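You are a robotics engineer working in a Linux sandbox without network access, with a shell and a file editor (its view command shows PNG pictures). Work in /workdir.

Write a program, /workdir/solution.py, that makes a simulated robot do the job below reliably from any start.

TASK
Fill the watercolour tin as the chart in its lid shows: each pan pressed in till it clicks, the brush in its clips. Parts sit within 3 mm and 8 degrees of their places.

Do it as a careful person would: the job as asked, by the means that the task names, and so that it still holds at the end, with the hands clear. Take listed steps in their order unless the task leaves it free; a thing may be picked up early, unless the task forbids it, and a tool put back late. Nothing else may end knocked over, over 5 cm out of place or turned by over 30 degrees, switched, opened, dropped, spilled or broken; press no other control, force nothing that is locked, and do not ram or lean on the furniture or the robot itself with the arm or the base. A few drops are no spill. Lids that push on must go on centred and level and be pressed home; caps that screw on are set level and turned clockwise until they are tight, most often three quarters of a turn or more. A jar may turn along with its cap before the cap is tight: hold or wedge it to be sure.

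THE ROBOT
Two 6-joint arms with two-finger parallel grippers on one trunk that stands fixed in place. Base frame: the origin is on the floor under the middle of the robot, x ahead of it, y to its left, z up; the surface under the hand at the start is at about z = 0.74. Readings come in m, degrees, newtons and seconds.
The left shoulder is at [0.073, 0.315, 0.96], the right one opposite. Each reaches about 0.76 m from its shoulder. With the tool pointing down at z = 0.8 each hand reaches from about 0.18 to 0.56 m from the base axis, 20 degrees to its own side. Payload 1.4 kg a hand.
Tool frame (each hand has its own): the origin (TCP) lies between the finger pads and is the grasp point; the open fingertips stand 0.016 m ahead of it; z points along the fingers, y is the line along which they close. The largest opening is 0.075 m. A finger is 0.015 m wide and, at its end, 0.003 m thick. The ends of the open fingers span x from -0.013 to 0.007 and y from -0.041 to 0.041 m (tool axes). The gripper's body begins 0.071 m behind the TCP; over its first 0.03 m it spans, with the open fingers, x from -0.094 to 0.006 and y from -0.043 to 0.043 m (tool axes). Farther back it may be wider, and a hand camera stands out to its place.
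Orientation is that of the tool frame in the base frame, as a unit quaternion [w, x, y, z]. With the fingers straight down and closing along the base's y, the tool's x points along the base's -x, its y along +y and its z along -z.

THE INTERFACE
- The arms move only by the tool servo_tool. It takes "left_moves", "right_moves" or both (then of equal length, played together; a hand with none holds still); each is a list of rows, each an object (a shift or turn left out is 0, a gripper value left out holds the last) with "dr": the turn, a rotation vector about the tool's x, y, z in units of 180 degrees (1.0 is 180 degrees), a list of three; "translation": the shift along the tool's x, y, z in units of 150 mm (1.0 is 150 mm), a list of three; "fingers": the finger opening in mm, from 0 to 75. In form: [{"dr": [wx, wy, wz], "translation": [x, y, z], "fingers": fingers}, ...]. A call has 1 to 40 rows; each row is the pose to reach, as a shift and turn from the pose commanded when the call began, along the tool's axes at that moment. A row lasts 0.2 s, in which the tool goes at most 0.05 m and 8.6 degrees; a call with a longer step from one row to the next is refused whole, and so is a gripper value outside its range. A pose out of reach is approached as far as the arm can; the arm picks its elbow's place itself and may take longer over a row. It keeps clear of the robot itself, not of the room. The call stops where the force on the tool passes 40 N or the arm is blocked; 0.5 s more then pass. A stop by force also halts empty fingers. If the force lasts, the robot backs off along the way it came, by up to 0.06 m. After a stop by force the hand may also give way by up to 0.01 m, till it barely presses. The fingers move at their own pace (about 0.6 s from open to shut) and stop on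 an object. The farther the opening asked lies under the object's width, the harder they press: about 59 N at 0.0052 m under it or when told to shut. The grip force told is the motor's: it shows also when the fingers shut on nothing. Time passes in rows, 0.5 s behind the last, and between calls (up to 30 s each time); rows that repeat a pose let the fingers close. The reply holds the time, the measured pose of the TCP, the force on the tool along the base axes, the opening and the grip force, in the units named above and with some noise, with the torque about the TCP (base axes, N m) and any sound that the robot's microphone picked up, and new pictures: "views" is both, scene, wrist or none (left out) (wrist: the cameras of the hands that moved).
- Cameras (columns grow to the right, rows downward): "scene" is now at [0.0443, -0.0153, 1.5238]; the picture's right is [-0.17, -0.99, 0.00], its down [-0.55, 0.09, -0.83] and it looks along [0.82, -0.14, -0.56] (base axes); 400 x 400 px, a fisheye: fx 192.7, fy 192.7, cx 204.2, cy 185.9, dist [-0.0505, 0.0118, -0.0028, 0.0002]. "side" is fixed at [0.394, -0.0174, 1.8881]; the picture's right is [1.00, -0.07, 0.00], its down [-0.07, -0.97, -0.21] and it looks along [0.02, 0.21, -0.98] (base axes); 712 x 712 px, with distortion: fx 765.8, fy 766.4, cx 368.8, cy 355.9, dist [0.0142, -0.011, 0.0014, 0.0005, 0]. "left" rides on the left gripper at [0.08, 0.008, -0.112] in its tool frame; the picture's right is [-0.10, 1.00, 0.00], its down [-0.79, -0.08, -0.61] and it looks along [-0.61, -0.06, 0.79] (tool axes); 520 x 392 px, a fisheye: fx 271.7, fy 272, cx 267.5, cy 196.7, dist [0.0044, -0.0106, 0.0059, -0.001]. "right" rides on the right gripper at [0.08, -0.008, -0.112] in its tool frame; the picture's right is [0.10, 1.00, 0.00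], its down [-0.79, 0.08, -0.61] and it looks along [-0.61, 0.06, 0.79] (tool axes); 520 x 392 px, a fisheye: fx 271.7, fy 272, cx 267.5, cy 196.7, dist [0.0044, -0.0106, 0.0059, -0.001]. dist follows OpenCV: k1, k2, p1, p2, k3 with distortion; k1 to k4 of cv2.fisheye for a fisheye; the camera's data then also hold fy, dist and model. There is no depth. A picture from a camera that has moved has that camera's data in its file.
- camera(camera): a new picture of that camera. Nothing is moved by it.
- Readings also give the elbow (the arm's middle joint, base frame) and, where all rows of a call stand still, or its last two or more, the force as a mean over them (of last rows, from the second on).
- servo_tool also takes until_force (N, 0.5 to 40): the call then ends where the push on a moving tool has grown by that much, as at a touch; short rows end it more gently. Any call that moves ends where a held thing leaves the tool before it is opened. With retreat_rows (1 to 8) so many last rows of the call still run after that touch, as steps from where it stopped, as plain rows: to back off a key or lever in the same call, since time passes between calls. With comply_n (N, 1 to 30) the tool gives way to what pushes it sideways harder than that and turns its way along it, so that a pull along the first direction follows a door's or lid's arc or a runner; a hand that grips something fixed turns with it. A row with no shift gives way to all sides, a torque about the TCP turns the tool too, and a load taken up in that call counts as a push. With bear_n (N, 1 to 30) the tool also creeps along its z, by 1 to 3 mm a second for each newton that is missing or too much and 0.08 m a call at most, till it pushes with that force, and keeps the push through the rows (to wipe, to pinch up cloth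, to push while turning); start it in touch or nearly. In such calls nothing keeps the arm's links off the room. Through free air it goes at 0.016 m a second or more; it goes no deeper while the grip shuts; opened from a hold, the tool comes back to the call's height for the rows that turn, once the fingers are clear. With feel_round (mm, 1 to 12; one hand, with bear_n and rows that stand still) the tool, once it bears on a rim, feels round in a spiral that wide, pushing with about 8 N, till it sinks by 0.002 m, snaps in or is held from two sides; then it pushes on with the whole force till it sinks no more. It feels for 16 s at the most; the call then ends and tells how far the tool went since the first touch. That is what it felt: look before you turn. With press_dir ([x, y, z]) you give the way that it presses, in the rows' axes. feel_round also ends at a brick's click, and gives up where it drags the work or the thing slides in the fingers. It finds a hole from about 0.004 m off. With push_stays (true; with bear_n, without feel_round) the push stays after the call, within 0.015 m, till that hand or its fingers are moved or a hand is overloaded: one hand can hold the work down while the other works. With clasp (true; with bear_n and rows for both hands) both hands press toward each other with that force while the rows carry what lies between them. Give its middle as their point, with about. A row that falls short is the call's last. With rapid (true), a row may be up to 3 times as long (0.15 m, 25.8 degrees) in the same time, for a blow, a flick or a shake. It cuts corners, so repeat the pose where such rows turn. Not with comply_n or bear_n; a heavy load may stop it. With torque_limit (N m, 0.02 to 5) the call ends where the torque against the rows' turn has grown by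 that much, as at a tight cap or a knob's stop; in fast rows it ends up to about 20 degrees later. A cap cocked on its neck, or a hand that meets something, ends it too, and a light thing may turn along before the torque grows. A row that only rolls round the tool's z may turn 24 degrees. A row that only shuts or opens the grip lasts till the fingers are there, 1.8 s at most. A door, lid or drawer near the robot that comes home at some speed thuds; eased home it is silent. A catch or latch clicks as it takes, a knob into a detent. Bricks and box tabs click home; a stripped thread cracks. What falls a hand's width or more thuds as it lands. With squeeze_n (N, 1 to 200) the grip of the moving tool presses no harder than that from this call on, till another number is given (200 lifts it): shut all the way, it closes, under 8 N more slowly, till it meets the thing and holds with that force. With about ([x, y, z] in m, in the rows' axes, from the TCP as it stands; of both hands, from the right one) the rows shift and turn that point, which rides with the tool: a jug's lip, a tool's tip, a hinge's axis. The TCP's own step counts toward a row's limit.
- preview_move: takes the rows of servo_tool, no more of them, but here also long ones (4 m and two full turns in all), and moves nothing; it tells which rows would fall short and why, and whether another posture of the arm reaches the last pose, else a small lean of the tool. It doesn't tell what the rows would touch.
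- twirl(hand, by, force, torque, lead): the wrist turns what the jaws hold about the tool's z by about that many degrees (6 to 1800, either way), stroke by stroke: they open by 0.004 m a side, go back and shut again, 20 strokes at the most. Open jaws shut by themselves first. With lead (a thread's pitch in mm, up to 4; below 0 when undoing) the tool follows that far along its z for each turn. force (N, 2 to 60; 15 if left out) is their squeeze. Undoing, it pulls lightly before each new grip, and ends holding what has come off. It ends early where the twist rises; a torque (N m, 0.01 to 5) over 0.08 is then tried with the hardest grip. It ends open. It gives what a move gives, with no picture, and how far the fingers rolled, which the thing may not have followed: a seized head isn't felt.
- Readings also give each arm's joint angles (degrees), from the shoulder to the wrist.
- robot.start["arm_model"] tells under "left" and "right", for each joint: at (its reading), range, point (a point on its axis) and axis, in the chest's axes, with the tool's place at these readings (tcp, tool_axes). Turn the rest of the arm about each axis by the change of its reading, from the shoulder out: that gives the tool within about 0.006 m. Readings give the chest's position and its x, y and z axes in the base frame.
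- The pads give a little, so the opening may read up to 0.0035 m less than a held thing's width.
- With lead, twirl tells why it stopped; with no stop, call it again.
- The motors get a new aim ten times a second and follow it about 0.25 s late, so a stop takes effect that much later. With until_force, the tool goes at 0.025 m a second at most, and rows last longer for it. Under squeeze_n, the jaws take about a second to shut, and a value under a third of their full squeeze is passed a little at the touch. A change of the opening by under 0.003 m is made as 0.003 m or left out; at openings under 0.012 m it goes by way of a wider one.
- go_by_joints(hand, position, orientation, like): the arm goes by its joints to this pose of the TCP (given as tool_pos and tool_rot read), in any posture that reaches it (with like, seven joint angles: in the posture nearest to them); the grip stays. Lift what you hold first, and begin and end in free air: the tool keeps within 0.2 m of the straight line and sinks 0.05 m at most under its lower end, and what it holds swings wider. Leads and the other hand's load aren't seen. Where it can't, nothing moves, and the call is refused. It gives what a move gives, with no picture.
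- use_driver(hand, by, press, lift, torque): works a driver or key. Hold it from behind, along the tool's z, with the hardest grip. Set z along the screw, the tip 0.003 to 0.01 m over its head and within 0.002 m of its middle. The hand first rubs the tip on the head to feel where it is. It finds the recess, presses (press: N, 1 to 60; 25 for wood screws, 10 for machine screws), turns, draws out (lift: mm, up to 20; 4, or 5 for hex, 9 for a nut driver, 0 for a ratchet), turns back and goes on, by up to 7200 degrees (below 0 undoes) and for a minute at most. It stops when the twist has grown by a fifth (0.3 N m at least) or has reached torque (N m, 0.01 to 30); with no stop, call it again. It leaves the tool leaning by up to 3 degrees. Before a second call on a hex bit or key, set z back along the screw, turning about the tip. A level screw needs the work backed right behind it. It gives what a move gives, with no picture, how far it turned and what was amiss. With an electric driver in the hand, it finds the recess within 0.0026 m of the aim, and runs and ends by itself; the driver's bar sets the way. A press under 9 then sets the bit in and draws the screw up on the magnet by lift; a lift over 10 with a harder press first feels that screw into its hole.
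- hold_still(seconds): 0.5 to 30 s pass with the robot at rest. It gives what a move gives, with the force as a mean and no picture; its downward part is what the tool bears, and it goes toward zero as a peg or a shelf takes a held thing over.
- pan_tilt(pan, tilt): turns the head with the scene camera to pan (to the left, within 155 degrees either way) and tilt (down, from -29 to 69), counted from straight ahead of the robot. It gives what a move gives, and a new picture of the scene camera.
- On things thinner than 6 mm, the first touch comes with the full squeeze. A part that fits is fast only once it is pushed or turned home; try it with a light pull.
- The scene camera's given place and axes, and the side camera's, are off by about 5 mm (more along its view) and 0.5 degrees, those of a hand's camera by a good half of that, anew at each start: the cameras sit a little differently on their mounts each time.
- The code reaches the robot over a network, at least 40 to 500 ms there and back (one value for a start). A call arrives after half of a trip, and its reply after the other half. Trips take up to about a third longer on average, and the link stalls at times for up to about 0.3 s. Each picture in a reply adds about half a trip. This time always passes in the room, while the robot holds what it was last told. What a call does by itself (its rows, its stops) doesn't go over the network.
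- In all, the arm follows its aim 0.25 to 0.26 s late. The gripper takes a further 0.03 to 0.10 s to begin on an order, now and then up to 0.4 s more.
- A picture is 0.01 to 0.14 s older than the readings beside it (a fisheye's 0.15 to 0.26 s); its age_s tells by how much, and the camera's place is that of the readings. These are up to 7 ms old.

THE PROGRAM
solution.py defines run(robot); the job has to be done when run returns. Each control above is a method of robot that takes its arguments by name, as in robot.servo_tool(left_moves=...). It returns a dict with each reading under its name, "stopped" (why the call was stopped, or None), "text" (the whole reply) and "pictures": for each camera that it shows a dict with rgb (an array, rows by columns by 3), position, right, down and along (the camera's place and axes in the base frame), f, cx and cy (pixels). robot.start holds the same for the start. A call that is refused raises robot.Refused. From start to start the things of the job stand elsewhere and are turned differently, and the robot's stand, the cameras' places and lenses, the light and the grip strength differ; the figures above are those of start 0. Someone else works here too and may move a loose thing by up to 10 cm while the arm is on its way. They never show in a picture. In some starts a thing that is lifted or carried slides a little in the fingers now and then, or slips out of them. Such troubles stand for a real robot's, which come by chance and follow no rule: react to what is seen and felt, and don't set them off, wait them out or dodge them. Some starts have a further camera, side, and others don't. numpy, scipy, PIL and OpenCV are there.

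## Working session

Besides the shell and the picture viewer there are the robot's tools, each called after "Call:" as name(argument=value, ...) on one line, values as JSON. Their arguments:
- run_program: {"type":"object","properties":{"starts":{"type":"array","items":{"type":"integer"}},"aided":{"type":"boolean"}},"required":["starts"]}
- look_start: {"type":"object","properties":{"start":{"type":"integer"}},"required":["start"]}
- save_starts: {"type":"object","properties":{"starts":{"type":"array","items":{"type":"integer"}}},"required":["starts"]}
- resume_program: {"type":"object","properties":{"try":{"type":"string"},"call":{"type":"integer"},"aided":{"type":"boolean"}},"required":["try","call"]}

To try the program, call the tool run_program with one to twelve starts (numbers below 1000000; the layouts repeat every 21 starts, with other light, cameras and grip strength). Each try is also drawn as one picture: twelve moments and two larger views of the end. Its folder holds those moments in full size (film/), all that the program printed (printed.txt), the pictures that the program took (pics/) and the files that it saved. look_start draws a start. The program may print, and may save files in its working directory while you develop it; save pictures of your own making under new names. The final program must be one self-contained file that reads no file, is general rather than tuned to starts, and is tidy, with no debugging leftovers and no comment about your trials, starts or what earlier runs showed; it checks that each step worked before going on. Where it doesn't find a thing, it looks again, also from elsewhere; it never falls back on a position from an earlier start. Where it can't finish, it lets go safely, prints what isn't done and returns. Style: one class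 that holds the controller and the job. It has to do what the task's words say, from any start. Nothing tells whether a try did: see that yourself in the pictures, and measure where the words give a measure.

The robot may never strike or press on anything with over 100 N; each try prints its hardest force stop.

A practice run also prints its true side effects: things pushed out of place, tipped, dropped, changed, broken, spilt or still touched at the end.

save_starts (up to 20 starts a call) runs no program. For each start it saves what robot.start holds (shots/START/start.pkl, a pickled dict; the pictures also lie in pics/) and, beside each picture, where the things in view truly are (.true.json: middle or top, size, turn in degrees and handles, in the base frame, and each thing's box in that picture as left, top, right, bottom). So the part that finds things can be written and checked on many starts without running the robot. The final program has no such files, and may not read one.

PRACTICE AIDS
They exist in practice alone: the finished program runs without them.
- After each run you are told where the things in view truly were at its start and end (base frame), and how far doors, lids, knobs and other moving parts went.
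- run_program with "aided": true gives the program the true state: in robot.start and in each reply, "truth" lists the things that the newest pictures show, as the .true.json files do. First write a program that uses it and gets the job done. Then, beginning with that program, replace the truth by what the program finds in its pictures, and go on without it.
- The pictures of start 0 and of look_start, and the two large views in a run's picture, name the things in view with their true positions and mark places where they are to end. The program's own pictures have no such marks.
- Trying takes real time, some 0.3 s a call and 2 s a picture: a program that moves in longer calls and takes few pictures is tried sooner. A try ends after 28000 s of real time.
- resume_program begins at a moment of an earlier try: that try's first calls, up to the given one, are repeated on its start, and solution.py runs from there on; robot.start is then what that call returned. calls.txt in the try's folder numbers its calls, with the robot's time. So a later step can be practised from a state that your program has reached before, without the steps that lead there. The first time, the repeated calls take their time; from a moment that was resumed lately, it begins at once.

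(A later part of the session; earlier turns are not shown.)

Call:
run_program(starts=[100,101,102,103,104,105,106,107,108,109,110,111])

```text
start 100: the program ran to its end; ended at 1798 s after 747 calls; force stops 0; side effects: none; picture: runs/035_start100/film.png
truly, at the start (base frame, m): watercolour tin middle [0.512, 0.134, 0.746], turned 16.0 degrees; travel brush middle [0.426, -0.12, 0.762], turned -90.0 degrees; gamboge pan middle [0.43, 0.356, 0.754], turned 170.0 degrees; cadmium pan middle [0.57, -0.034, 0.75], turned -80.0 degrees; crimson pan middle [0.583, 0.373, 0.749], turned -3.0 degrees; mauve pan middle [0.504, -0.042, 0.753], turned -48.0 degrees; cobalt pan middle [0.449, 0.264, 0.754], turned 52.0 degrees; viridian pan middle [0.525, 0.35, 0.754], turned -90.0 degrees; umber pan middle [0.568, -0.148, 0.752], turned -81.0 degrees; lampblack pan middle [0.474, 0.373, 0.754], turned -67.0 degrees; brush board middle [0.488, -0.12, 0.751], turned -90.0 degrees; rose pan middle [0.518, -0.101, 0.754], turned -90.0 degrees; pan board middle [0.488, 0.3, 0.744], turned -90.0 degrees
truly, at the end (base frame, m): watercolour tin middle [0.506, 0.139, 0.746], turned 17.0 degrees; travel brush middle [0.515, 0.11, 0.752], turned 18.0 degrees; gamboge pan middle [0.43, 0.124, 0.751], turned -162.0 degrees; cadmium pan middle [0.451, 0.13, 0.751], turned 17.0 degrees; crimson pan middle [0.472, 0.137, 0.751], turned 18.0 degrees; mauve pan middle [0.493, 0.144, 0.751], turned -163.0 degrees; cobalt pan middle [0.514, 0.15, 0.751], turned 18.0 degrees; viridian pan middle [0.535, 0.157, 0.751], turned 17.0 degrees; umber pan middle [0.556, 0.163, 0.751], turned 18.0 degrees; lampblack pan middle [0.577, 0.17, 0.751], turned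 17.0 degrees; pan board middle [0.488, 0.3, 0.744], turned -90.0 degrees; watercolour tin lid middle [0.485, 0.207, 0.795], turned to 112.0 degrees (shut 0.0, open 112.0); turquoise pan middle [0.525, 0.25, 0.754], turned -90.0 degrees
truly, parts that move: watercolour tin lid turns from 0 (shut) to 112 (open) degrees: 112 at the start, 112 to 112 on the way, 112 at the end; paper table etching paper drawer slides from 0 (shut) to 381 (open) mm: 0 at the start, 0 to 0 on the way, 0 at the end
A step failed: the thing is not where it was
A step failed: the place has gone out of reach
A step failed: the thing is not where it was
A step failed: the thing is not where it was
The tin is filled.

start 101: the program ran to its end; ended at 2311 s after 849 calls; force stops 1, the hardest at 40 N; side effects: none; picture: runs/035_start101/film.png
truly, at the start (base frame, m): watercolour tin middle [0.422, -0.008, 0.746], turned 28.0 degrees; travel brush middle [0.426, -0.22, 0.762], turned -90.0 degrees; gamboge pan middle [0.547, 0.256, 0.754], turned 130.0 degrees; cadmium pan middle [0.518, -0.163, 0.754], turned -90.0 degrees; crimson pan middle [0.553, 0.208, 0.754], turned 60.0 degrees; mauve pan middle [0.482, -0.285, 0.754], turned 93.0 degrees; cobalt pan middle [0.408, 0.116, 0.75], turned -153.0 degrees; viridian pan middle [0.468, 0.146, 0.754], turned -129.0 degrees; umber pan middle [0.518, -0.239, 0.754], turned -90.0 degrees; lampblack pan middle [0.424, 0.247, 0.754], turned -62.0 degrees; watercolour tin lid middle [0.389, 0.055, 0.795], turned to 112.0 degrees (shut 0.0, open 112.0); brush board middle [0.488, -0.22, 0.751], turned -90.0 degrees; rose pan middle [0.518, -0.201, 0.754], turned -90.0 degrees; pan board middle [0.488, 0.2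, 0.744], turned -90.0 degrees; turquoise pan middle [0.525, 0.15, 0.754], turned -90.0 degrees
truly, at the end (base frame, m): watercolour tin middle [0.331, 0.193, 0.751], turned 27.0 degrees; travel brush middle [0.343, 0.165, 0.757], turned 27.0 degrees; gamboge pan middle [0.259, 0.166, 0.753], turned -153.0 degrees; cadmium pan middle [0.279, 0.175, 0.753], turned -153.0 degrees; crimson pan middle [0.298, 0.185, 0.754], turned -153.0 degrees; mauve pan middle [0.318, 0.195, 0.755], turned 27.0 degrees; cobalt pan middle [0.338, 0.205, 0.756], turned 27.0 degrees; viridian pan middle [0.357, 0.215, 0.757], turned 27.0 degrees; umber pan middle [0.377, 0.225, 0.757], turned -154.0 degrees; lampblack pan middle [0.397, 0.234, 0.758], turned 27.0 degrees; watercolour tin lid middle [0.298, 0.256, 0.798], turned to 112.0 degrees (shut 0.0, open 112.0); brush board middle [0.489, -0.22, 0.751], turned -90.0 degrees; pan board middle [0.494, 0.2, 0.744], turned -90.0 degrees; rose pan middle [0.519, -0.201, 0.754], turned -90.0 degrees
truly, parts that move: watercolour tin lid turns from 0 (shut) to 112 (open) degrees: 112 at the start, 110.6 to 112 on the way, 112 at the end
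A step failed: stopped in row 2 (left hand): the force on the tool passed its limit at 40 N (the readings are from after the stop); the commanded pose is now the measured one
The tin is filled.

start 102: the program ran to its end; ended at 1221 s after 504 calls; force stops 0; side effects: none; picture: runs/035_start102/film.png
truly, at the start (base frame, m): watercolour tin middle [0.476, -0.028, 0.746], turned 168.0 degrees; travel brush middle [0.476, -0.22, 0.762], turned -90.0 degrees; gamboge pan middle [0.471, 0.196, 0.754], turned 58.0 degrees; cadmium pan middle [0.518, -0.292, 0.754], turned -141.0 degrees; crimson pan middle [0.575, 0.2, 0.754], turned -90.0 degrees; mauve pan middle [0.524, -0.223, 0.754], turned 148.0 degrees; cobalt pan middle [0.479, 0.256, 0.754], turned -100.0 degrees; viridian pan middle [0.622, 0.122, 0.75], turned -60.0 degrees; umber pan middle [0.618, -0.261, 0.752], turned 63.0 degrees; lampblack pan middle [0.595, 0.27, 0.754], turned 98.0 degrees; brush board middle [0.538, -0.22, 0.751], turned -90.0 degrees; watercolour tin lid middle [0.462, -0.097, 0.795], turned to 112.0 degrees (shut 0.0, open 112.0); rose pan middle [0.568, -0.201, 0.754], turned -90.0 degrees
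truly, at the end (base frame, m): watercolour tin middle [0.477, -0.029, 0.746], turned 168.0 degrees; travel brush middle [0.483, 0.0, 0.752], turned 168.0 degrees; gamboge pan middle [0.551, -0.053, 0.751], turned 168.0 degrees; cadmium pan middle [0.529, -0.048, 0.751], turned 167.0 degrees; crimson pan middle [0.507, -0.044, 0.751], turned -12.0 degrees; mauve pan middle [0.486, -0.039, 0.751], turned 168.0 degrees; cobalt pan middle [0.464, -0.035, 0.751], turned 168.0 degrees; viridian pan middle [0.443, -0.03, 0.751], turned 168.0 degrees; umber pan middle [0.421, -0.026, 0.751], turned 168.0 degrees; lampblack pan middle [0.4, -0.021, 0.751], turned -12.0 degrees; brush board middle [0.538, -0.22, 0.751], turned -90.0 degrees
truly, parts that move: watercolour tin lid turns from 0 (shut) to 112 (open) degrees: 112 at the start, 111.9 to 112 on the way, 112 at the end; paper table etching paper drawer slides from 0 (shut) to 381 (open) mm: 0 at the start, 0 to 0 on the way, 0 at the end
A step failed: the thing is not where it was
The tin is filled.

start 103: the program ran to its end; ended at 1430 s after 508 calls; force stops 0; side effects: none; picture: runs/035_start103/film.png
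truly, at the start (base frame, m): watercolour tin middle [0.472, -0.022, 0.746], turned -149.0 degrees; travel brush middle [0.476, -0.22, 0.762], turned -90.0 degrees; gamboge pan middle [0.532, 0.139, 0.754], turned 11.0 degrees; cadmium pan middle [0.625, -0.217, 0.751], turned 105.0 degrees; crimson pan middle [0.57, 0.21, 0.754], turned -132.0 degrees; mauve pan middle [0.606, -0.308, 0.746], turned -96.0 degrees; cobalt pan middle [0.466, 0.117, 0.751], turned 120.0 degrees; viridian pan middle [0.465, 0.264, 0.754], turned 7.0 degrees; umber pan middle [0.512, -0.151, 0.754], turned -180.0 degrees; lampblack pan middle [0.569, 0.287, 0.746], turned 91.0 degrees; pan board middle [0.538, 0.2, 0.744], turned -90.0 degrees; turquoise pan middle [0.575, 0.15, 0.754], turned -90.0 degrees; watercolour tin lid middle [0.508, -0.083, 0.795], turned to 112.0 degrees (shut 0.0, open 112.0); brush board middle [0.538, -0.22, 0.751], turned -90.0 degrees; rose pan middle [0.568, -0.201, 0.754], turned -90.0 degrees
truly, at the end (base frame, m): watercolour tin middle [0.468, -0.024, 0.746], turned -149.0 degrees; travel brush middle [0.452, 0.002, 0.752], turned -149.0 degrees; gamboge pan middle [0.538, 0.009, 0.751], turned 32.0 degrees; cadmium pan middle [0.519, -0.002, 0.751], turned -149.0 degrees; crimson pan middle [0.5, -0.013, 0.751], turned -148.0 degrees; mauve pan middle [0.482, -0.025, 0.751], turned -149.0 degrees; cobalt pan middle [0.463, -0.036, 0.751], turned -149.0 degrees; viridian pan middle [0.444, -0.048, 0.751], turned -149.0 degrees; umber pan middle [0.425, -0.059, 0.751], turned 32.0 degrees; lampblack pan middle [0.406, -0.071, 0.751], turned -148.0 degrees; brush board middle [0.54, -0.217, 0.751], turned -88.0 degrees
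truly, parts that move: watercolour tin lid turns from 0 (shut) to 112 (open) degrees: 112 at the start, 111.9 to 112 on the way, 112 at the end; paper table etching paper drawer slides from 0 (shut) to 381 (open) mm: 0 at the start, 0 to 0 on the way, 0 at the end
A step failed: stopped in row 5 (right hand): the arm was blocked; the commanded pose is now the measured one
The tin is filled.

start 104: the program ran to its end; ended at 1600 s after 661 calls; force stops 0; side effects: none; picture: runs/035_start104/film.png
truly, at the start (base frame, m): watercolour tin middle [0.49, -0.064, 0.746], turned -124.0 degrees; travel brush middle [0.477, -0.269, 0.762], turned -90.0 degrees; gamboge pan middle [0.616, 0.168, 0.753], turned -61.0 degrees; cadmium pan middle [0.624, -0.289, 0.75], turned -17.0 degrees; crimson pan middle [0.552, 0.173, 0.754], turned 140.0 degrees; mauve pan middle [0.544, -0.291, 0.754], turned 130.0 degrees; cobalt pan middle [0.526, 0.091, 0.754], turned -64.0 degrees; viridian pan middle [0.604, 0.221, 0.754], turned -13.0 degrees; umber pan middle [0.522, -0.343, 0.754], turned -174.0 degrees; lampblack pan middle [0.465, 0.089, 0.754], turned 89.0 degrees; pan board middle [0.538, 0.15, 0.744], turned -90.0 degrees; turquoise pan middle [0.575, 0.1, 0.754], turned -90.0 degrees; watercolour tin lid middle [0.549, -0.103, 0.795], turned to 112.0 degrees (shut 0.0, open 112.0); brush board middle [0.539, -0.269, 0.751], turned -89.0 degrees; rose pan middle [0.569, -0.249, 0.754], turned -89.0 degrees
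truly, at the end (base frame, m): watercolour tin middle [0.491, -0.065, 0.746], turned -124.0 degrees; travel brush middle [0.465, -0.05, 0.752], turned -123.0 degrees; gamboge pan middle [0.314, 0.019, 0.746], turned -113.0 degrees; cadmium pan middle [0.528, -0.023, 0.751], turned -123.0 degrees; crimson pan middle [0.516, -0.042, 0.751], turned 56.0 degrees; mauve pan middle [0.504, -0.06, 0.751], turned -124.0 degrees; cobalt pan middle [0.492, -0.078, 0.751], turned -123.0 degrees; viridian pan middle [0.479, -0.097, 0.751], turned 56.0 degrees; umber pan middle [0.467, -0.115, 0.751], turned -123.0 degrees; lampblack pan middle [0.455, -0.133, 0.751], turned -123.0 degrees; brush board middle [0.538, -0.269, 0.751], turned -89.0 degrees
truly, parts that move: watercolour tin lid turns from 0 (shut) to 112 (open) degrees: 112 at the start, 111.8 to 112 on the way, 112 at the end; paper table etching paper drawer slides from 0 (shut) to 381 (open) mm: 0 at the start, 0 to 0 on the way, 0 at the end
A step failed: stopped in row 12 (left hand): the held thing left the tool; the commanded pose is now the measured one
A step failed: the fingers do not hold the thing
A step failed: stopped in row 1 (left hand): the held thing left the tool; the commanded pose is now the measured one
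A step failed: the fingers do not hold the thing
A step failed: stopped in row 1 (right hand): the held thing left the tool; the commanded pose is now the measured one
A step failed: the fingers do not hold the thing
A step failed: the thing is not where it was, or has another colour
A step failed: there is no way to take the thing to its place
A step failed: there is no way to take the thing to its place
A step failed: there is no way to take the thing to its place
A step failed: the thing is not where it was
A step failed: the thing is not where it was
A step failed: there is no way to take the thing to its place
A step failed: there is no way to take the thing to its place
A step failed: there is no way to take the thing to its place
A step failed: there is no way to take the thing to its place
A step failed: there is no way to take the thing to its place
A step failed: there is no way to take the thing to its place
A step failed: there is no way to take the thing to its place
A step failed: there is no way to take the thing to its place
A step failed: there is no way to take the thing to its place
A step failed: there is no way to take the thing to its place
A step failed: there is no way to take the thing to its place
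A step failed: there is no way to take the thing to its place
Not in place: yellow pan

start 105: the program ran to its end; ended at 1629 s after 650 calls; force stops 0; side effects: none; picture: runs/035_start105/film.png
truly, at the start (base frame, m): watercolour tin middle [0.527, 0.088, 0.746], turned -85.0 degrees; travel brush middle [0.476, -0.12, 0.762], turned -90.0 degrees; gamboge pan middle [0.467, 0.23, 0.754], turned -91.0 degrees; cadmium pan middle [0.622, -0.039, 0.746], turned 25.0 degrees; crimson pan middle [0.606, 0.304, 0.754], turned 168.0 degrees; mauve pan middle [0.61, -0.154, 0.754], turned -4.0 degrees; cobalt pan middle [0.453, 0.346, 0.751], turned 128.0 degrees; viridian pan middle [0.546, 0.358, 0.754], turned 85.0 degrees; umber pan middle [0.517, -0.163, 0.754], turned 36.0 degrees; lampblack pan middle [0.525, 0.258, 0.754], turned -85.0 degrees; pan board middle [0.538, 0.3, 0.744], turned -90.0 degrees; turquoise pan middle [0.575, 0.25, 0.754], turned -90.0 degrees; watercolour tin lid middle [0.597, 0.094, 0.795], turned to 112.0 degrees (shut 0.0, open 112.0); brush board middle [0.538, -0.12, 0.751], turned -90.0 degrees; rose pan middle [0.568, -0.101, 0.754], turned -90.0 degrees
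truly, at the end (base frame, m): watercolour tin middle [0.526, 0.089, 0.746], turned -85.0 degrees; travel brush middle [0.496, 0.086, 0.752], turned -85.0 degrees; gamboge pan middle [0.528, 0.166, 0.751], turned -85.0 degrees; cadmium pan middle [0.529, 0.144, 0.751], turned -85.0 degrees; crimson pan middle [0.531, 0.123, 0.751], turned -85.0 degrees; mauve pan middle [0.533, 0.101, 0.751], turned -85.0 degrees; cobalt pan middle [0.535, 0.079, 0.751], turned -85.0 degrees; viridian pan middle [0.537, 0.057, 0.751], turned -86.0 degrees; umber pan middle [0.538, 0.035, 0.751], turned -85.0 degrees; lampblack pan middle [0.54, 0.013, 0.751], turned -85.0 degrees; pan board middle [0.538, 0.3, 0.744], turned -90.0 degrees
truly, parts that move: watercolour tin lid turns from 0 (shut) to 112 (open) degrees: 112 at the start, 111.8 to 112 on the way, 112 at the end
A step failed: the thing is not where it was
The tin is filled.

start 106: the program ran to its end; ended at 4569 s after 1706 calls; force stops 0; side effects: none; picture: runs/035_start106/film.png
truly, at the start (base frame, m): watercolour tin middle [0.519, -0.097, 0.746], turned 23.0 degrees; travel brush middle [0.476, -0.27, 0.762], turned -90.0 degrees; gamboge pan middle [0.503, 0.223, 0.754], turned 170.0 degrees; cadmium pan middle [0.524, -0.328, 0.754], turned 145.0 degrees; crimson pan middle [0.485, 0.064, 0.751], turned -137.0 degrees; mauve pan middle [0.582, -0.302, 0.754], turned -59.0 degrees; cobalt pan middle [0.482, 0.13, 0.754], turned -88.0 degrees; viridian pan middle [0.575, 0.218, 0.754], turned 1.0 degrees; umber pan middle [0.533, -0.208, 0.754], turned -104.0 degrees; lampblack pan middle [0.456, 0.234, 0.75], turned -133.0 degrees; pan board middle [0.538, 0.15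, 0.744], turned -90.0 degrees; turquoise pan middle [0.575, 0.1, 0.754], turned -90.0 degrees; watercolour tin lid middle [0.492, -0.032, 0.795], turned to 112.0 degrees (shut 0.0, open 112.0); brush board middle [0.538, -0.27, 0.751], turned -90.0 degrees; rose pan middle [0.568, -0.251, 0.754], turned -90.0 degrees
truly, at the end (base frame, m): watercolour tin middle [0.517, -0.095, 0.746], turned 22.0 degrees; travel brush middle [0.528, -0.123, 0.752], turned 22.0 degrees; gamboge pan middle [0.362, -0.248, 0.746], turned 59.0 degrees; cadmium pan middle [0.524, -0.328, 0.754], turned 144.0 degrees; crimson pan middle [0.484, -0.1, 0.751], turned -158.0 degrees; mauve pan middle [0.504, -0.091, 0.751], turned 22.0 degrees; cobalt pan middle [0.524, -0.083, 0.751], turned 22.0 degrees; viridian pan middle [0.545, -0.075, 0.751], turned 22.0 degrees; umber pan middle [0.533, -0.208, 0.754], turned -104.0 degrees; lampblack pan middle [0.585, -0.058, 0.751], turned 23.0 degrees; brush board middle [0.538, -0.27, 0.751], turned -90.0 degrees; rose pan middle [0.568, -0.251, 0.754], turned -90.0 degrees
truly, parts that move: watercolour tin lid turns from 0 (shut) to 112 (open) degrees: 112 at the start, 111.6 to 112 on the way, 112 at the end
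A step failed: stopped in row 11 (right hand): the held thing left the tool; the commanded pose is now the measured one
A step failed: the fingers do not hold the thing
A step failed: the thing is not where it was, or has another colour
Not in place: turquoise pan, yellow pan, orange pan

start 107: the program ran to its end; ended at 2352 s after 876 calls; force stops 0; side effects: none; picture: runs/035_start107/film.png
truly, at the start (base frame, m): watercolour tin middle [0.456, 0.006, 0.746], turned 164.0 degrees; travel brush middle [0.426, -0.17, 0.762], turned -90.0 degrees; gamboge pan middle [0.51, 0.221, 0.754], turned 79.0 degrees; cadmium pan middle [0.483, -0.102, 0.754], turned 81.0 degrees; crimson pan middle [0.387, 0.171, 0.75], turned 96.0 degrees; mauve pan middle [0.455, -0.249, 0.753], turned -9.0 degrees; cobalt pan middle [0.559, 0.314, 0.752], turned 24.0 degrees; viridian pan middle [0.42, 0.313, 0.754], turned 167.0 degrees; umber pan middle [0.518, -0.189, 0.754], turned -90.0 degrees; lampblack pan middle [0.468, 0.297, 0.754], turned -90.0 degrees; brush board middle [0.488, -0.17, 0.751], turned -90.0 degrees; rose pan middle [0.518, -0.151, 0.754], turned -90.0 degrees; pan board middle [0.481, 0.241, 0.744], turned -95.0 degrees; watercolour tin lid middle [0.437, -0.062, 0.795], turned to 112.0 degrees (shut 0.0, open 112.0)
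truly, at the end (base frame, m): watercolour tin middle [0.457, 0.004, 0.746], turned 164.0 degrees; travel brush middle [0.466, 0.033, 0.752], turned 164.0 degrees; gamboge pan middle [0.529, -0.025, 0.751], turned 164.0 degrees; cadmium pan middle [0.507, -0.019, 0.751], turned 165.0 degrees; crimson pan middle [0.486, -0.013, 0.751], turned -16.0 degrees; mauve pan middle [0.465, -0.007, 0.751], turned 164.0 degrees; cobalt pan middle [0.444, -0.001, 0.751], turned 164.0 degrees; viridian pan middle [0.423, 0.005, 0.751], turned 164.0 degrees; umber pan middle [0.402, 0.011, 0.751], turned -17.0 degrees; lampblack pan middle [0.381, 0.017, 0.751], turned -17.0 degrees; pan board middle [0.481, 0.241, 0.744], turned -95.0 degrees; turquoise pan middle [0.513, 0.188, 0.754], turned -95.0 degrees; brush board middle [0.489, -0.17, 0.751], turned -90.0 degrees
truly, parts that move: watercolour tin lid turns from 0 (shut) to 112 (open) degrees: 112 at the start, 109.2 to 112 on the way, 112 at the end; paper table etching paper drawer slides from 0 (shut) to 381 (open) mm: 0 at the start, 0 to 0 on the way, 0 at the end
A step failed: the thing is not where it was
The tin is filled.

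start 108: the program ran to its end; ended at 1976 s after 701 calls; force stops 0; side effects: none; picture: runs/035_start108/film.png
truly, at the start (base frame, m): watercolour tin middle [0.513, 0.095, 0.746], turned 101.0 degrees; travel brush middle [0.426, -0.12, 0.762], turned -90.0 degrees; gamboge pan middle [0.468, 0.303, 0.754], turned 145.0 degrees; cadmium pan middle [0.533, -0.047, 0.754], turned 87.0 degrees; crimson pan middle [0.516, 0.333, 0.754], turned 127.0 degrees; mauve pan middle [0.474, -0.151, 0.754], turned 79.0 degrees; cobalt pan middle [0.419, 0.235, 0.754], turned -14.0 degrees; viridian pan middle [0.494, 0.386, 0.751], turned 162.0 degrees; umber pan middle [0.574, -0.123, 0.749], turned -177.0 degrees; lampblack pan middle [0.564, 0.361, 0.752], turned -39.0 degrees; pan board middle [0.486, 0.301, 0.744], turned -86.0 degrees; turquoise pan middle [0.526, 0.254, 0.754], turned -86.0 degrees; watercolour tin lid middle [0.444, 0.082, 0.795], turned to 112.0 degrees (shut 0.0, open 112.0); brush board middle [0.488, -0.12, 0.751], turned -90.0 degrees; rose pan middle [0.518, -0.101, 0.754], turned -90.0 degrees
truly, at the end (base frame, m): watercolour tin middle [0.508, 0.096, 0.746], turned 101.0 degrees; travel brush middle [0.537, 0.103, 0.752], turned 101.0 degrees; gamboge pan middle [0.514, 0.018, 0.751], turned 101.0 degrees; cadmium pan middle [0.51, 0.04, 0.751], turned 101.0 degrees; crimson pan middle [0.506, 0.062, 0.751], turned 101.0 degrees; mauve pan middle [0.502, 0.083, 0.751], turned 101.0 degrees; cobalt pan middle [0.498, 0.105, 0.751], turned -79.0 degrees; viridian pan middle [0.493, 0.127, 0.751], turned -79.0 degrees; umber pan middle [0.489, 0.148, 0.751], turned -79.0 degrees; lampblack pan middle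 [0.485, 0.17, 0.751], turned -79.0 degrees; pan board middle [0.486, 0.301, 0.744], turned -86.0 degrees; turquoise pan middle [0.526, 0.254, 0.754], turned -86.0 degrees
truly, parts that move: watercolour tin lid turns from 0 (shut) to 112 (open) degrees: 112 at the start, 111.6 to 112 on the way, 112 at the end; paper table etching paper drawer slides from 0 (shut) to 381 (open) mm: 0 at the start, 0 to 0 on the way, 0 at the end
A step failed: stopped in row 12 (left hand): the held thing left the tool; the commanded pose is now the measured one
A step failed: the fingers do not hold the thing
A step failed: stopped in row 6 (left hand): the held thing left the tool; the commanded pose is now the measured one
A step failed: the fingers do not hold the thing
A step failed: the thing lies otherwise than it seemed
The tin is filled.

start 109: the program ran to its end; ended at 3249 s after 1144 calls; force stops 0; side effects: none; picture: runs/035_start109/film.png
truly, at the start (base frame, m): watercolour tin middle [0.521, -0.017, 0.746], turned 82.0 degrees; travel brush middle [0.426, -0.22, 0.762], turned -90.0 degrees; gamboge pan middle [0.477, 0.189, 0.754], turned 119.0 degrees; cadmium pan middle [0.471, -0.207, 0.754], turned -22.0 degrees; crimson pan middle [0.525, 0.2, 0.754], turned -90.0 degrees; mauve pan middle [0.57, -0.231, 0.751], turned -146.0 degrees; cobalt pan middle [0.459, 0.122, 0.753], turned 178.0 degrees; viridian pan middle [0.561, 0.267, 0.754], turned 126.0 degrees; umber pan middle [0.497, -0.26, 0.754], turned -23.0 degrees; lampblack pan middle [0.427, 0.236, 0.754], turned -76.0 degrees; brush board middle [0.488, -0.22, 0.751], turned -90.0 degrees; rose pan middle [0.518, -0.201, 0.754], turned -90.0 degrees; pan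 board middle [0.488, 0.2, 0.744], turned -90.0 degrees
truly, at the end (base frame, m): watercolour tin middle [0.339, -0.208, 0.76], turned -27.0 degrees; travel brush middle [0.433, -0.213, 0.761], turned -90.0 degrees; gamboge pan middle [0.275, -0.165, 0.755], turned -27.0 degrees; cadmium pan middle [0.294, -0.176, 0.758], turned -27.0 degrees; crimson pan middle [0.313, -0.186, 0.761], turned 153.0 degrees; mauve pan middle [0.333, -0.196, 0.764], turned 152.0 degrees; cobalt pan middle [0.305, 0.078, 0.746], turned 36.0 degrees; viridian pan middle [0.344, -0.323, 0.746], turned 123.0 degrees; umber pan middle [0.391, -0.226, 0.773], turned -28.0 degrees; lampblack pan middle [0.339, 0.041, 0.746], turned -35.0 degrees; watercolour tin lid middle [0.366, -0.143, 0.808], turned to 111.5 degrees (shut 0.0, open 112.0); brush board middle [0.495, -0.219, 0.751], turned -91.0 degrees; pan board middle [0.488, 0.2, 0.744], turned -90.0 degrees; rose pan middle [0.525, -0.2, 0.754], turned -91.0 degrees
truly, parts that move: watercolour tin lid turns from 0 (shut) to 112 (open) degrees: 112 at the start, 111.5 to 112 on the way, 111.5 at the end; paper table etching paper drawer slides from 0 (shut) to 381 (open) mm: 0 at the start, 0 to 0 on the way, 0 at the end
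 failed: the thing is not where it was
A step failed: the thing is not where it was, or has another colour
A step failed: the thing is not where it was
A step failed: the tin is not to be found
A step failed: the tin has moved
A step failed: the thing is not where it was, or has another colour
A step failed: the fingers do not hold the thing
A step failed: the thing is not where it was, or has another colour
A step failed: the thing is not where it was, or has another colour
A step failed: the thing is not where it was, or has another colour
A step failed: the thing is not where it was, or has another colour
A step failed: the thing is not where it was, or has another colour
A step failed: the thing is not where it was, or has another colour
A step failed: the thing is not where it was, or has another colour
A step failed: the thing is not where it was, or has another colour
A step failed: the thing is not where it was, or has another colour
A step failed: the thing is not where it was, or has another colour
A step failed: the thing is not where it was, or has another colour
A step failed: the thing is not where it was, or has another colour
A step failed: there is no way to take the thing to its place
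A step failed: the thing is not where it was
A step failed: the thing is not where it was, or has another colour
A step failed: the thing is not where it was
A step failed: the thing is not where it was, or has another colour
A step failed: the thing is not where it was
A step failed: the thing is not where it was, or has another colour
A step failed: the thing is not where it was, or has another colour
A step failed: the thing is not where it was, or has another colour
A step failed: the thing is not where it was, or has another colour
A step failed: the thing is not where it was
A step failed: the thing is not where it was, or has another colour
A step failed: there is no way to take the thing to its place
A step failed: there is no way to take the thing to its place
A step failed: there is no way to take the thing to its place
A step failed: the thing is not where it was
A step failed: the thing is not where it was
A step failed: the thing is not where it was
A step failed: the thing is not where it was, or has another colour
A step failed: the thing is not where it was, or has another colour
A step failed: the thing is not where it was, or has another colour
A step failed: the thing is not where it was
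Not in place: blue pan, green pan, black pan, brush

start 110: the program ran to its end; ended at 1685 s after 655 calls; force stops 0; side effects: none; picture: runs/035_start110/film.png
truly, at the start (base frame, m): watercolour tin middle [0.44, 0.035, 0.746], turned 176.0 degrees; travel brush middle [0.426, -0.17, 0.762], turned -90.0 degrees; gamboge pan middle [0.443, 0.281, 0.754], turned 19.0 degrees; cadmium pan middle [0.574, -0.105, 0.75], turned 157.0 degrees; crimson pan middle [0.495, 0.345, 0.749], turned -54.0 degrees; mauve pan middle [0.579, -0.23, 0.749], turned -5.0 degrees; cobalt pan middle [0.424, 0.197, 0.754], turned 78.0 degrees; viridian pan middle [0.569, 0.301, 0.753], turned 85.0 degrees; umber pan middle [0.473, -0.227, 0.754], turned -42.0 degrees; lampblack pan middle [0.406, 0.33, 0.751], turned 127.0 degrees; brush board middle [0.488, -0.17, 0.751], turned -90.0 degrees; rose pan middle [0.518, -0.151, 0.754], turned -90.0 degrees; watercolour tin lid middle [0.435, -0.036, 0.795], turned to 112.0 degrees (shut 0.0, open 112.0); pan board middle [0.489, 0.257, 0.744], turned -91.0 degrees
truly, at the end (base frame, m): watercolour tin middle [0.439, 0.034, 0.746], turned 176.0 degrees; travel brush middle [0.439, 0.064, 0.752], turned 176.0 degrees; gamboge pan middle [0.515, 0.021, 0.751], turned -4.0 degrees; cadmium pan middle [0.493, 0.022, 0.751], turned -4.0 degrees; crimson pan middle [0.471, 0.024, 0.751], turned 176.0 degrees; mauve pan middle [0.449, 0.025, 0.751], turned -4.0 degrees; cobalt pan middle [0.427, 0.027, 0.751], turned 176.0 degrees; viridian pan middle [0.405, 0.028, 0.751], turned -4.0 degrees; umber pan middle [0.384, 0.03, 0.751], turned -4.0 degrees; lampblack pan middle [0.362, 0.031, 0.751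], turned 176.0 degrees; pan board middle [0.489, 0.257, 0.744], turned -91.0 degrees; turquoise pan middle [0.526, 0.206, 0.754], turned -91.0 degrees
truly, parts that move: watercolour tin lid turns from 0 (shut) to 112 (open) degrees: 112 at the start, 112 to 112 on the way, 112 at the end; paper table etching paper drawer slides from 0 (shut) to 381 (open) mm: 0 at the start, 0 to 0 on the way, 0 at the end
A step failed: the thing is not where it was, or has another colour
A step failed: stopped in row 11 (left hand): the held thing left the tool; the commanded pose is now the measured one
A step failed: the fingers do not hold the thing
A step failed: the thing is not where it was
The tin is filled.

start 111: the program ran to its end; ended at 1705 s after 594 calls; force stops 0; side effects: none; picture: runs/035_start111/film.png
truly, at the start (base frame, m): watercolour tin middle [0.426, 0.117, 0.746], turned -12.0 degrees; travel brush middle [0.426, -0.12, 0.762], turned -90.0 degrees; gamboge pan middle [0.406, 0.371, 0.746], turned -64.0 degrees; cadmium pan middle [0.533, -0.205, 0.751], turned 40.0 degrees; crimson pan middle [0.566, 0.298, 0.75], turned -165.0 degrees; mauve pan middle [0.475, -0.161, 0.754], turned 6.0 degrees; cobalt pan middle [0.441, 0.263, 0.754], turned -107.0 degrees; viridian pan middle [0.467, 0.22, 0.754], turned 78.0 degrees; umber pan middle [0.466, -0.063, 0.754], turned 73.0 degrees; lampblack pan middle [0.431, 0.334, 0.754], turned -75.0 degrees; watercolour tin lid middle [0.441, 0.186, 0.795], turned to 112.0 degrees (shut 0.0, open 112.0); pan board middle [0.48, 0.296, 0.744], turned -75.0 degrees; turquoise pan middle [0.529, 0.257, 0.754], turned -75.0 degrees; brush board middle [0.488, -0.12, 0.751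], turned -90.0 degrees; rose pan middle [0.518, -0.101, 0.754], turned -90.0 degrees
truly, at the end (base frame, m): watercolour tin middle [0.426, 0.12, 0.746], turned -11.0 degrees; travel brush middle [0.421, 0.09, 0.752], turned -11.0 degrees; gamboge pan middle [0.352, 0.143, 0.751], turned -11.0 degrees; cadmium pan middle [0.374, 0.139, 0.751], turned 169.0 degrees; crimson pan middle [0.395, 0.135, 0.751], turned 169.0 degrees; mauve pan middle [0.417, 0.13, 0.751], turned -11.0 degrees; cobalt pan middle [0.439, 0.126, 0.751], turned 169.0 degrees; viridian pan middle [0.46, 0.122, 0.751], turned -12.0 degrees; umber pan middle [0.482, 0.117, 0.751], turned -11.0 degrees; lampblack pan middle [0.503, 0.113, 0.751], turned 169.0 degrees; pan board middle [0.48, 0.296, 0.744], turned -75.0 degrees; watercolour tin lid middle [0.44, 0.189, 0.795], turned to 112.0 degrees (shut 0.0, open 112.0); turquoise pan middle [0.528, 0.257, 0.754], turned -75.0 degrees
truly, parts that move: watercolour tin lid turns from 0 (shut) to 112 (open) degrees: 112 at the start, 111.9 to 112 on the way, 112 at the end
The tin is filled.
```

View /workdir/runs/035_start101/film.png

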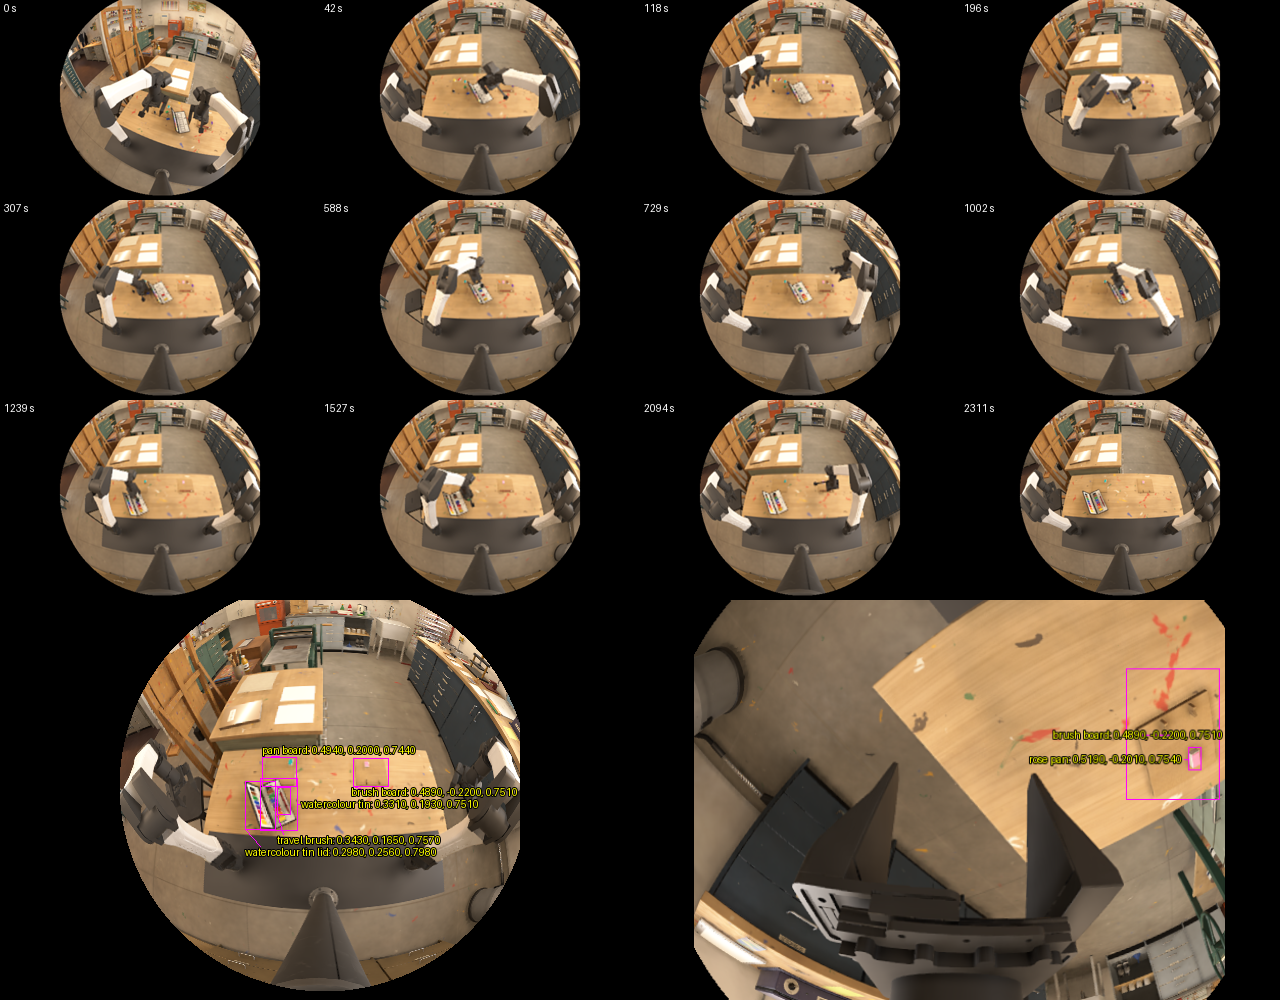

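```bash
cd /workdir; cat dev/dbg.py; cat dev/lg.sh; cat dev/show.py; ls runs/035_start101 | head; ls runs/035_start101/pics | head -5; ls runs/035_start101/pics | wc -l; head -5 runs/035_start101/calls.txt
```

```text
import time,sys,functools
from p4 import *
import rec
np.set_printoptions(suppress=True,linewidth=220,precision=1)
PN='gamboge cadmium crimson mauve cobalt viridian umber lampblack'.split(); PN=[n+' pan' for n in PN]+['travel brush']
LOG=None; LIMIT=2400; SNAP='st'
import snap
class Dbg(Job):
    def __init__(s,r):
        super().__init__(r); s.T={}; s.tag=''; s.stocking=False; s.t0=time.process_time()
        r.hook=lambda:dict(qc={h:v.copy() for h,v in s.aim.items()},tag=s.tag,state=s.state.copy(),mount=dict(s.mount),hand=s.hand,slot=s.slot,held=s.load.held.copy() if s.load else None,seated=set(s.seated))
    def say(s,*a): print('%3d'%s.robot.n,*a,flush=True,file=LOG)
    def truth(s,n):
        s.T.update({t['name']:t for t in s.reply.get('truth',[])}); return s.T.get(n)
    def err(s,pose):
        t=s.truth(PN[s.slot])
        return '' if not t else 'err %s tilt %.0f/%d'%((place(pose)-t['centre'])*1e3,np.degrees(np.arccos(np.clip(pose[2,2],-1,1))),t['tilt'])
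    def rel(s):
        t,w=s.truth(PN[s.slot]),s.truth('watercolour tin')
        if not t or not w: return ''
        T=shift([*w['centre'][:2],TABLE])@spin(2,w['yaw']*DEG)@GOALS[s.slot]
        return 'true %s yaw %d tilt %d'%(apply(inverse(T),[t['centre']])[0]*1e3,(t['yaw']-w['yaw']+90)%180-90,t['tilt'])
    def play(s,*a,**k):
        try: super().play(*a,**k)
        finally:
            s.truth('')
            if s.reply.get('heard'): s.say('   heard',s.reply['heard'])
            f=s.reply[s.hand+'_contact_force']
            if s.tag=='press' or norm(f)>12: s.say('   F',f,s.tag,s.reply[s.hand+'_tool_pos'][2],s.rel() if s.slot is not None else '')
    def prepare(s):
        s.tag='prep'; super().prepare(); s.say('edge %.3f'%s.edge,'tin',s.state[-3:]*(1e3,1e3,1/DEG),'chart',s.colours(),np.sort(s.chart,1)[:,1].min(),'cpu %.0f'%(time.process_time()-s.t0))
        for h in s.base: s.say(h,s.state[ARM_STATE[h]]/ARM_UNITS)
        s.say(' '.join('%s%d:%.0f(%.0f,%.0f)'%(NAMES[p.colour.argmin()][:3],len(p.sightings),np.sort(p.colour)[1]-p.colour.min(),*place(p.pose)[:2]*1e3) for p in s.pans),'brush',s.brush and place(s.brush.pose)*1e3)
    def plan(s,thing):
        p=super().plan(thing); q=s.reach(p.hand,p.pose@p.grasp); g=(p.pose@p.grasp)
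        s.say('  plan',p.hand,'final' if p.final else 'stop','%.1f'%p.cost,'pitch %.0f'%np.degrees(-np.arcsin(g[2,0])),'w %.0f'%(width(thing,p.grasp)*1e3),'up %.2f'%p.pose[2,2],np.round(q/DEG)); return p
    def handle(s,thing):
        s.tag='handle'; s.say('HANDLE',PN[s.slot],'t=%.0f'%s.reply['time'],s.err(thing.pose)); super().handle(thing)
    def fetch(s,thing):
        s.tag='fetch'; super().fetch(thing); s.load and s.say('  held',place(s.load.held)*1e3,'gap',s.reply[s.hand+'_finger_gap'],s.load.precise)
    def deliver(s):
        s.tag='deliver'; super().deliver(); s.say('  DONE' if s.slot in s.seated else '  left',PN[s.slot],s.rel())
    def measure(s,thing,view,*a):
        s.truth(''); ok=super().measure(thing,view,*a)
        if s.stocking:
            if not ok: s.say('  gone',NAMES[thing.colour.argmin()],place(thing.pose)*1e3)
        else: s.say('  meas',ok,s.err(thing.pose),'misfit %.3f'%thing.sightings[-1].misfit if thing is not s.brush and thing.sightings else '')
        return ok
    def poke(s,thing):
        s.tag='poke'; s.say('  POKE',s.rel()); super().poke(thing); s.say('  DONE' if s.slot in s.seated else '  left',PN[s.slot],s.rel())
    def review(s,thing):
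        super().review(thing); t=s.assign().get(s.slot)
        if s.slot not in s.seated: s.say('  review',t and s.err(t.pose),t and s.slot<8 and s.in_well(t,s.slot))
    def unseat(s,slot): s.say('  UNSEAT',PN[slot]); super().unseat(slot)
    def in_clips(s,view):
        import p4; tb=p4.track_brush
        def spy(v,g,sp): f=tb(v,g,sp); s.say('  clips',f.sides,f.ends,place(inverse(g)@f.pose)*1e3,s.rel()); return f
        p4.track_brush=spy
        try: return super().in_clips(view)
        finally: p4.track_brush=tb
    def advance(s):
        if SNAP: snap.dump(s,SNAP+'/%d.pkl'%s.robot.n)
        if s.reply['time']>LIMIT: s.say('TIME LIMIT'); return False
        return super().advance()
    def track_load(s,view):
        super().track_load(view); t=s.truth(PN[s.slot]); T=s.tool(s.hand); l=s.load
        s.say('  load',place(l.held)*1e3,'turn',untwist(l.held@inverse(l.grasped))[:3]/DEG,*(['true',apply(inverse(T),[t['centre']])[0]*1e3,'tilt %.0f/%d'%(np.degrees(np.arccos(np.clip((T@l.held)[2,2],-1,1))),t['tilt'])] if t else []))
    def settle(s,goal):
        s.ns+=1; q=s.joints(s.hand); super().settle(goal); s.say('    settle',np.array2string((goal-q)/DEG,precision=2),np.array2string((s.joints(s.hand)-goal)/DEG,precision=2))
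    def line_up(s,target,held,hover,slack):
        s.ns=0; super().line_up(target,held,hover,slack); P=s.tool(s.hand)@held; s.goal=target
        G=s.tool(s.hand,s.sunk(s.joints(s.hand),held,target[2,3]+hover-.004))@held
        s.say('  line %.0f n%d'%(hover*1e3,s.ns),(place(G)-place(target))[:2]*1e3,'z %.1f'%((P[2,3]-target[2,3])*1e3),untwist(inverse(target)@P)[:3]/DEG)
    def sink(s,target,held):
        n=s.robot.n; super().sink(target,held); P=s.tool(s.hand)@held
        s.say('  sink n%d'%(s.robot.n-n),(place(P)-place(target))*1e3,s.rel() if s.load else '')
    def press(s,*a):
        tag,s.tag=s.tag,'press'
        try: return super().press(*a)
        finally: s.tag=tag
    def see_tin(s,view,search=False):
        a=s.tin; r=super().see_tin(view,search)
        if r is None and (search or s.tag=='deliver'): s.say('  no tin',search)
        elif norm(place(a)-place(s.tin))>.004: s.say('  tin moved',(place(s.tin)-place(a))*1e3)
        return r
    def take_stock(s,view,around=None):
        old=list(s.pans); s.stocking=True; super().take_stock(view,around); s.stocking=False; new=[p for p in s.pans if not any(p is o for o in old)]
        if s.tag!='prep' and (around is None or new): s.say('  stock',place(view.pose)*1e3,['%s(%.0f,%.0f)'%(NAMES[p.colour.argmin()][:3],*place(p.pose)[:2]*1e3) for p in new])
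    def recover(s): s.tag='recover'; s.say('RECOVER'); super().recover()
def run(robot,cls=None):
    global LOG
    import p4,traceback
    LOG=open('dbg.txt','w')
    j=(cls or Dbg)(rec.Rec(robot)); p4.print=j.say
    try: j.run()
    except Exception: LOG.write(traceback.format_exc()); print(traceback.format_exc()[-300:])
    j.say('t=%.0f cpu %.0f'%(j.reply['time'],time.process_time()-j.t0)); print('seated',sorted(j.seated),'tries',j.tries)
def restore(s,run,n):
    x=rec.load('/workdir/runs/'+run)[n+1][3]
    s.aim,s.state,s.mount,s.hand,s.seated=x['qc'],x['state'],x['mount'],x['hand'],x['seated']
    s.doubt=s.doubt*0.01; s.doubt[-3:,-3:]=np.diag([.001,.001,.01])**2; s.edge=0.62; s.tries[0]=1
#!/bin/bash
# lg.sh RUN [from [to]] [extra-show-regex]
r=$1; a=${2:-0}; b=${3:-99999}; hide=${4:-"settle|  load|  line|  meas|   F |RECOVER|  plan|  sink|  held"}
awk -v a=$a -v b=$b '($1+0>=a && $1+0<=b)' /workdir/runs/$r/dbg.txt | grep -v -E "$hide" | cut -c1-170
import sys; sys.path.insert(0,'/workdir/dev')
import rec,cv2,numpy as np
def pic(L,n):
    while not L[n][2]['pictures']: n-=1
    r=rec.unpack(L[n][2]); return next(iter(r['pictures'].values()))['rgb']
def sheet(ims,cols,name='m1.png'):
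    while len(ims)%cols: ims.append(np.zeros_like(ims[0]))
    cv2.imwrite('/workdir/dev/'+name,np.vstack([np.hstack(ims[i:i+cols]) for i in range(0,len(ims),cols)])[...,::-1])
if __name__=='__main__':
    L=rec.load('/workdir/runs/'+sys.argv[1]); ims=[]; mode=sys.argv[2]
    for n in map(int,sys.argv[3:]):
        im=pic(L,n)
        if mode=='z': im=cv2.resize(im[110:280,170:370],None,fx=2,fy=2,interpolation=cv2.INTER_CUBIC)
        else: im=cv2.resize(im,(520,392))
        im=np.ascontiguousarray(im); cv2.putText(im,str(n),(3,14),0,.5,(255,0,255),1); ims.append(im)
    sheet(ims,3)
calls.txt
film
film.png
pics
printed.txt
solution.py
000_left.json
000_left.png
000_right.json
000_right.png
000_scene.json
326
1 0.9 s go_by_joints
2 4.6 s servo_tool
3 5.5 s servo_tool
4 7.7 s servo_tool
5 8.6 s servo_tool
```

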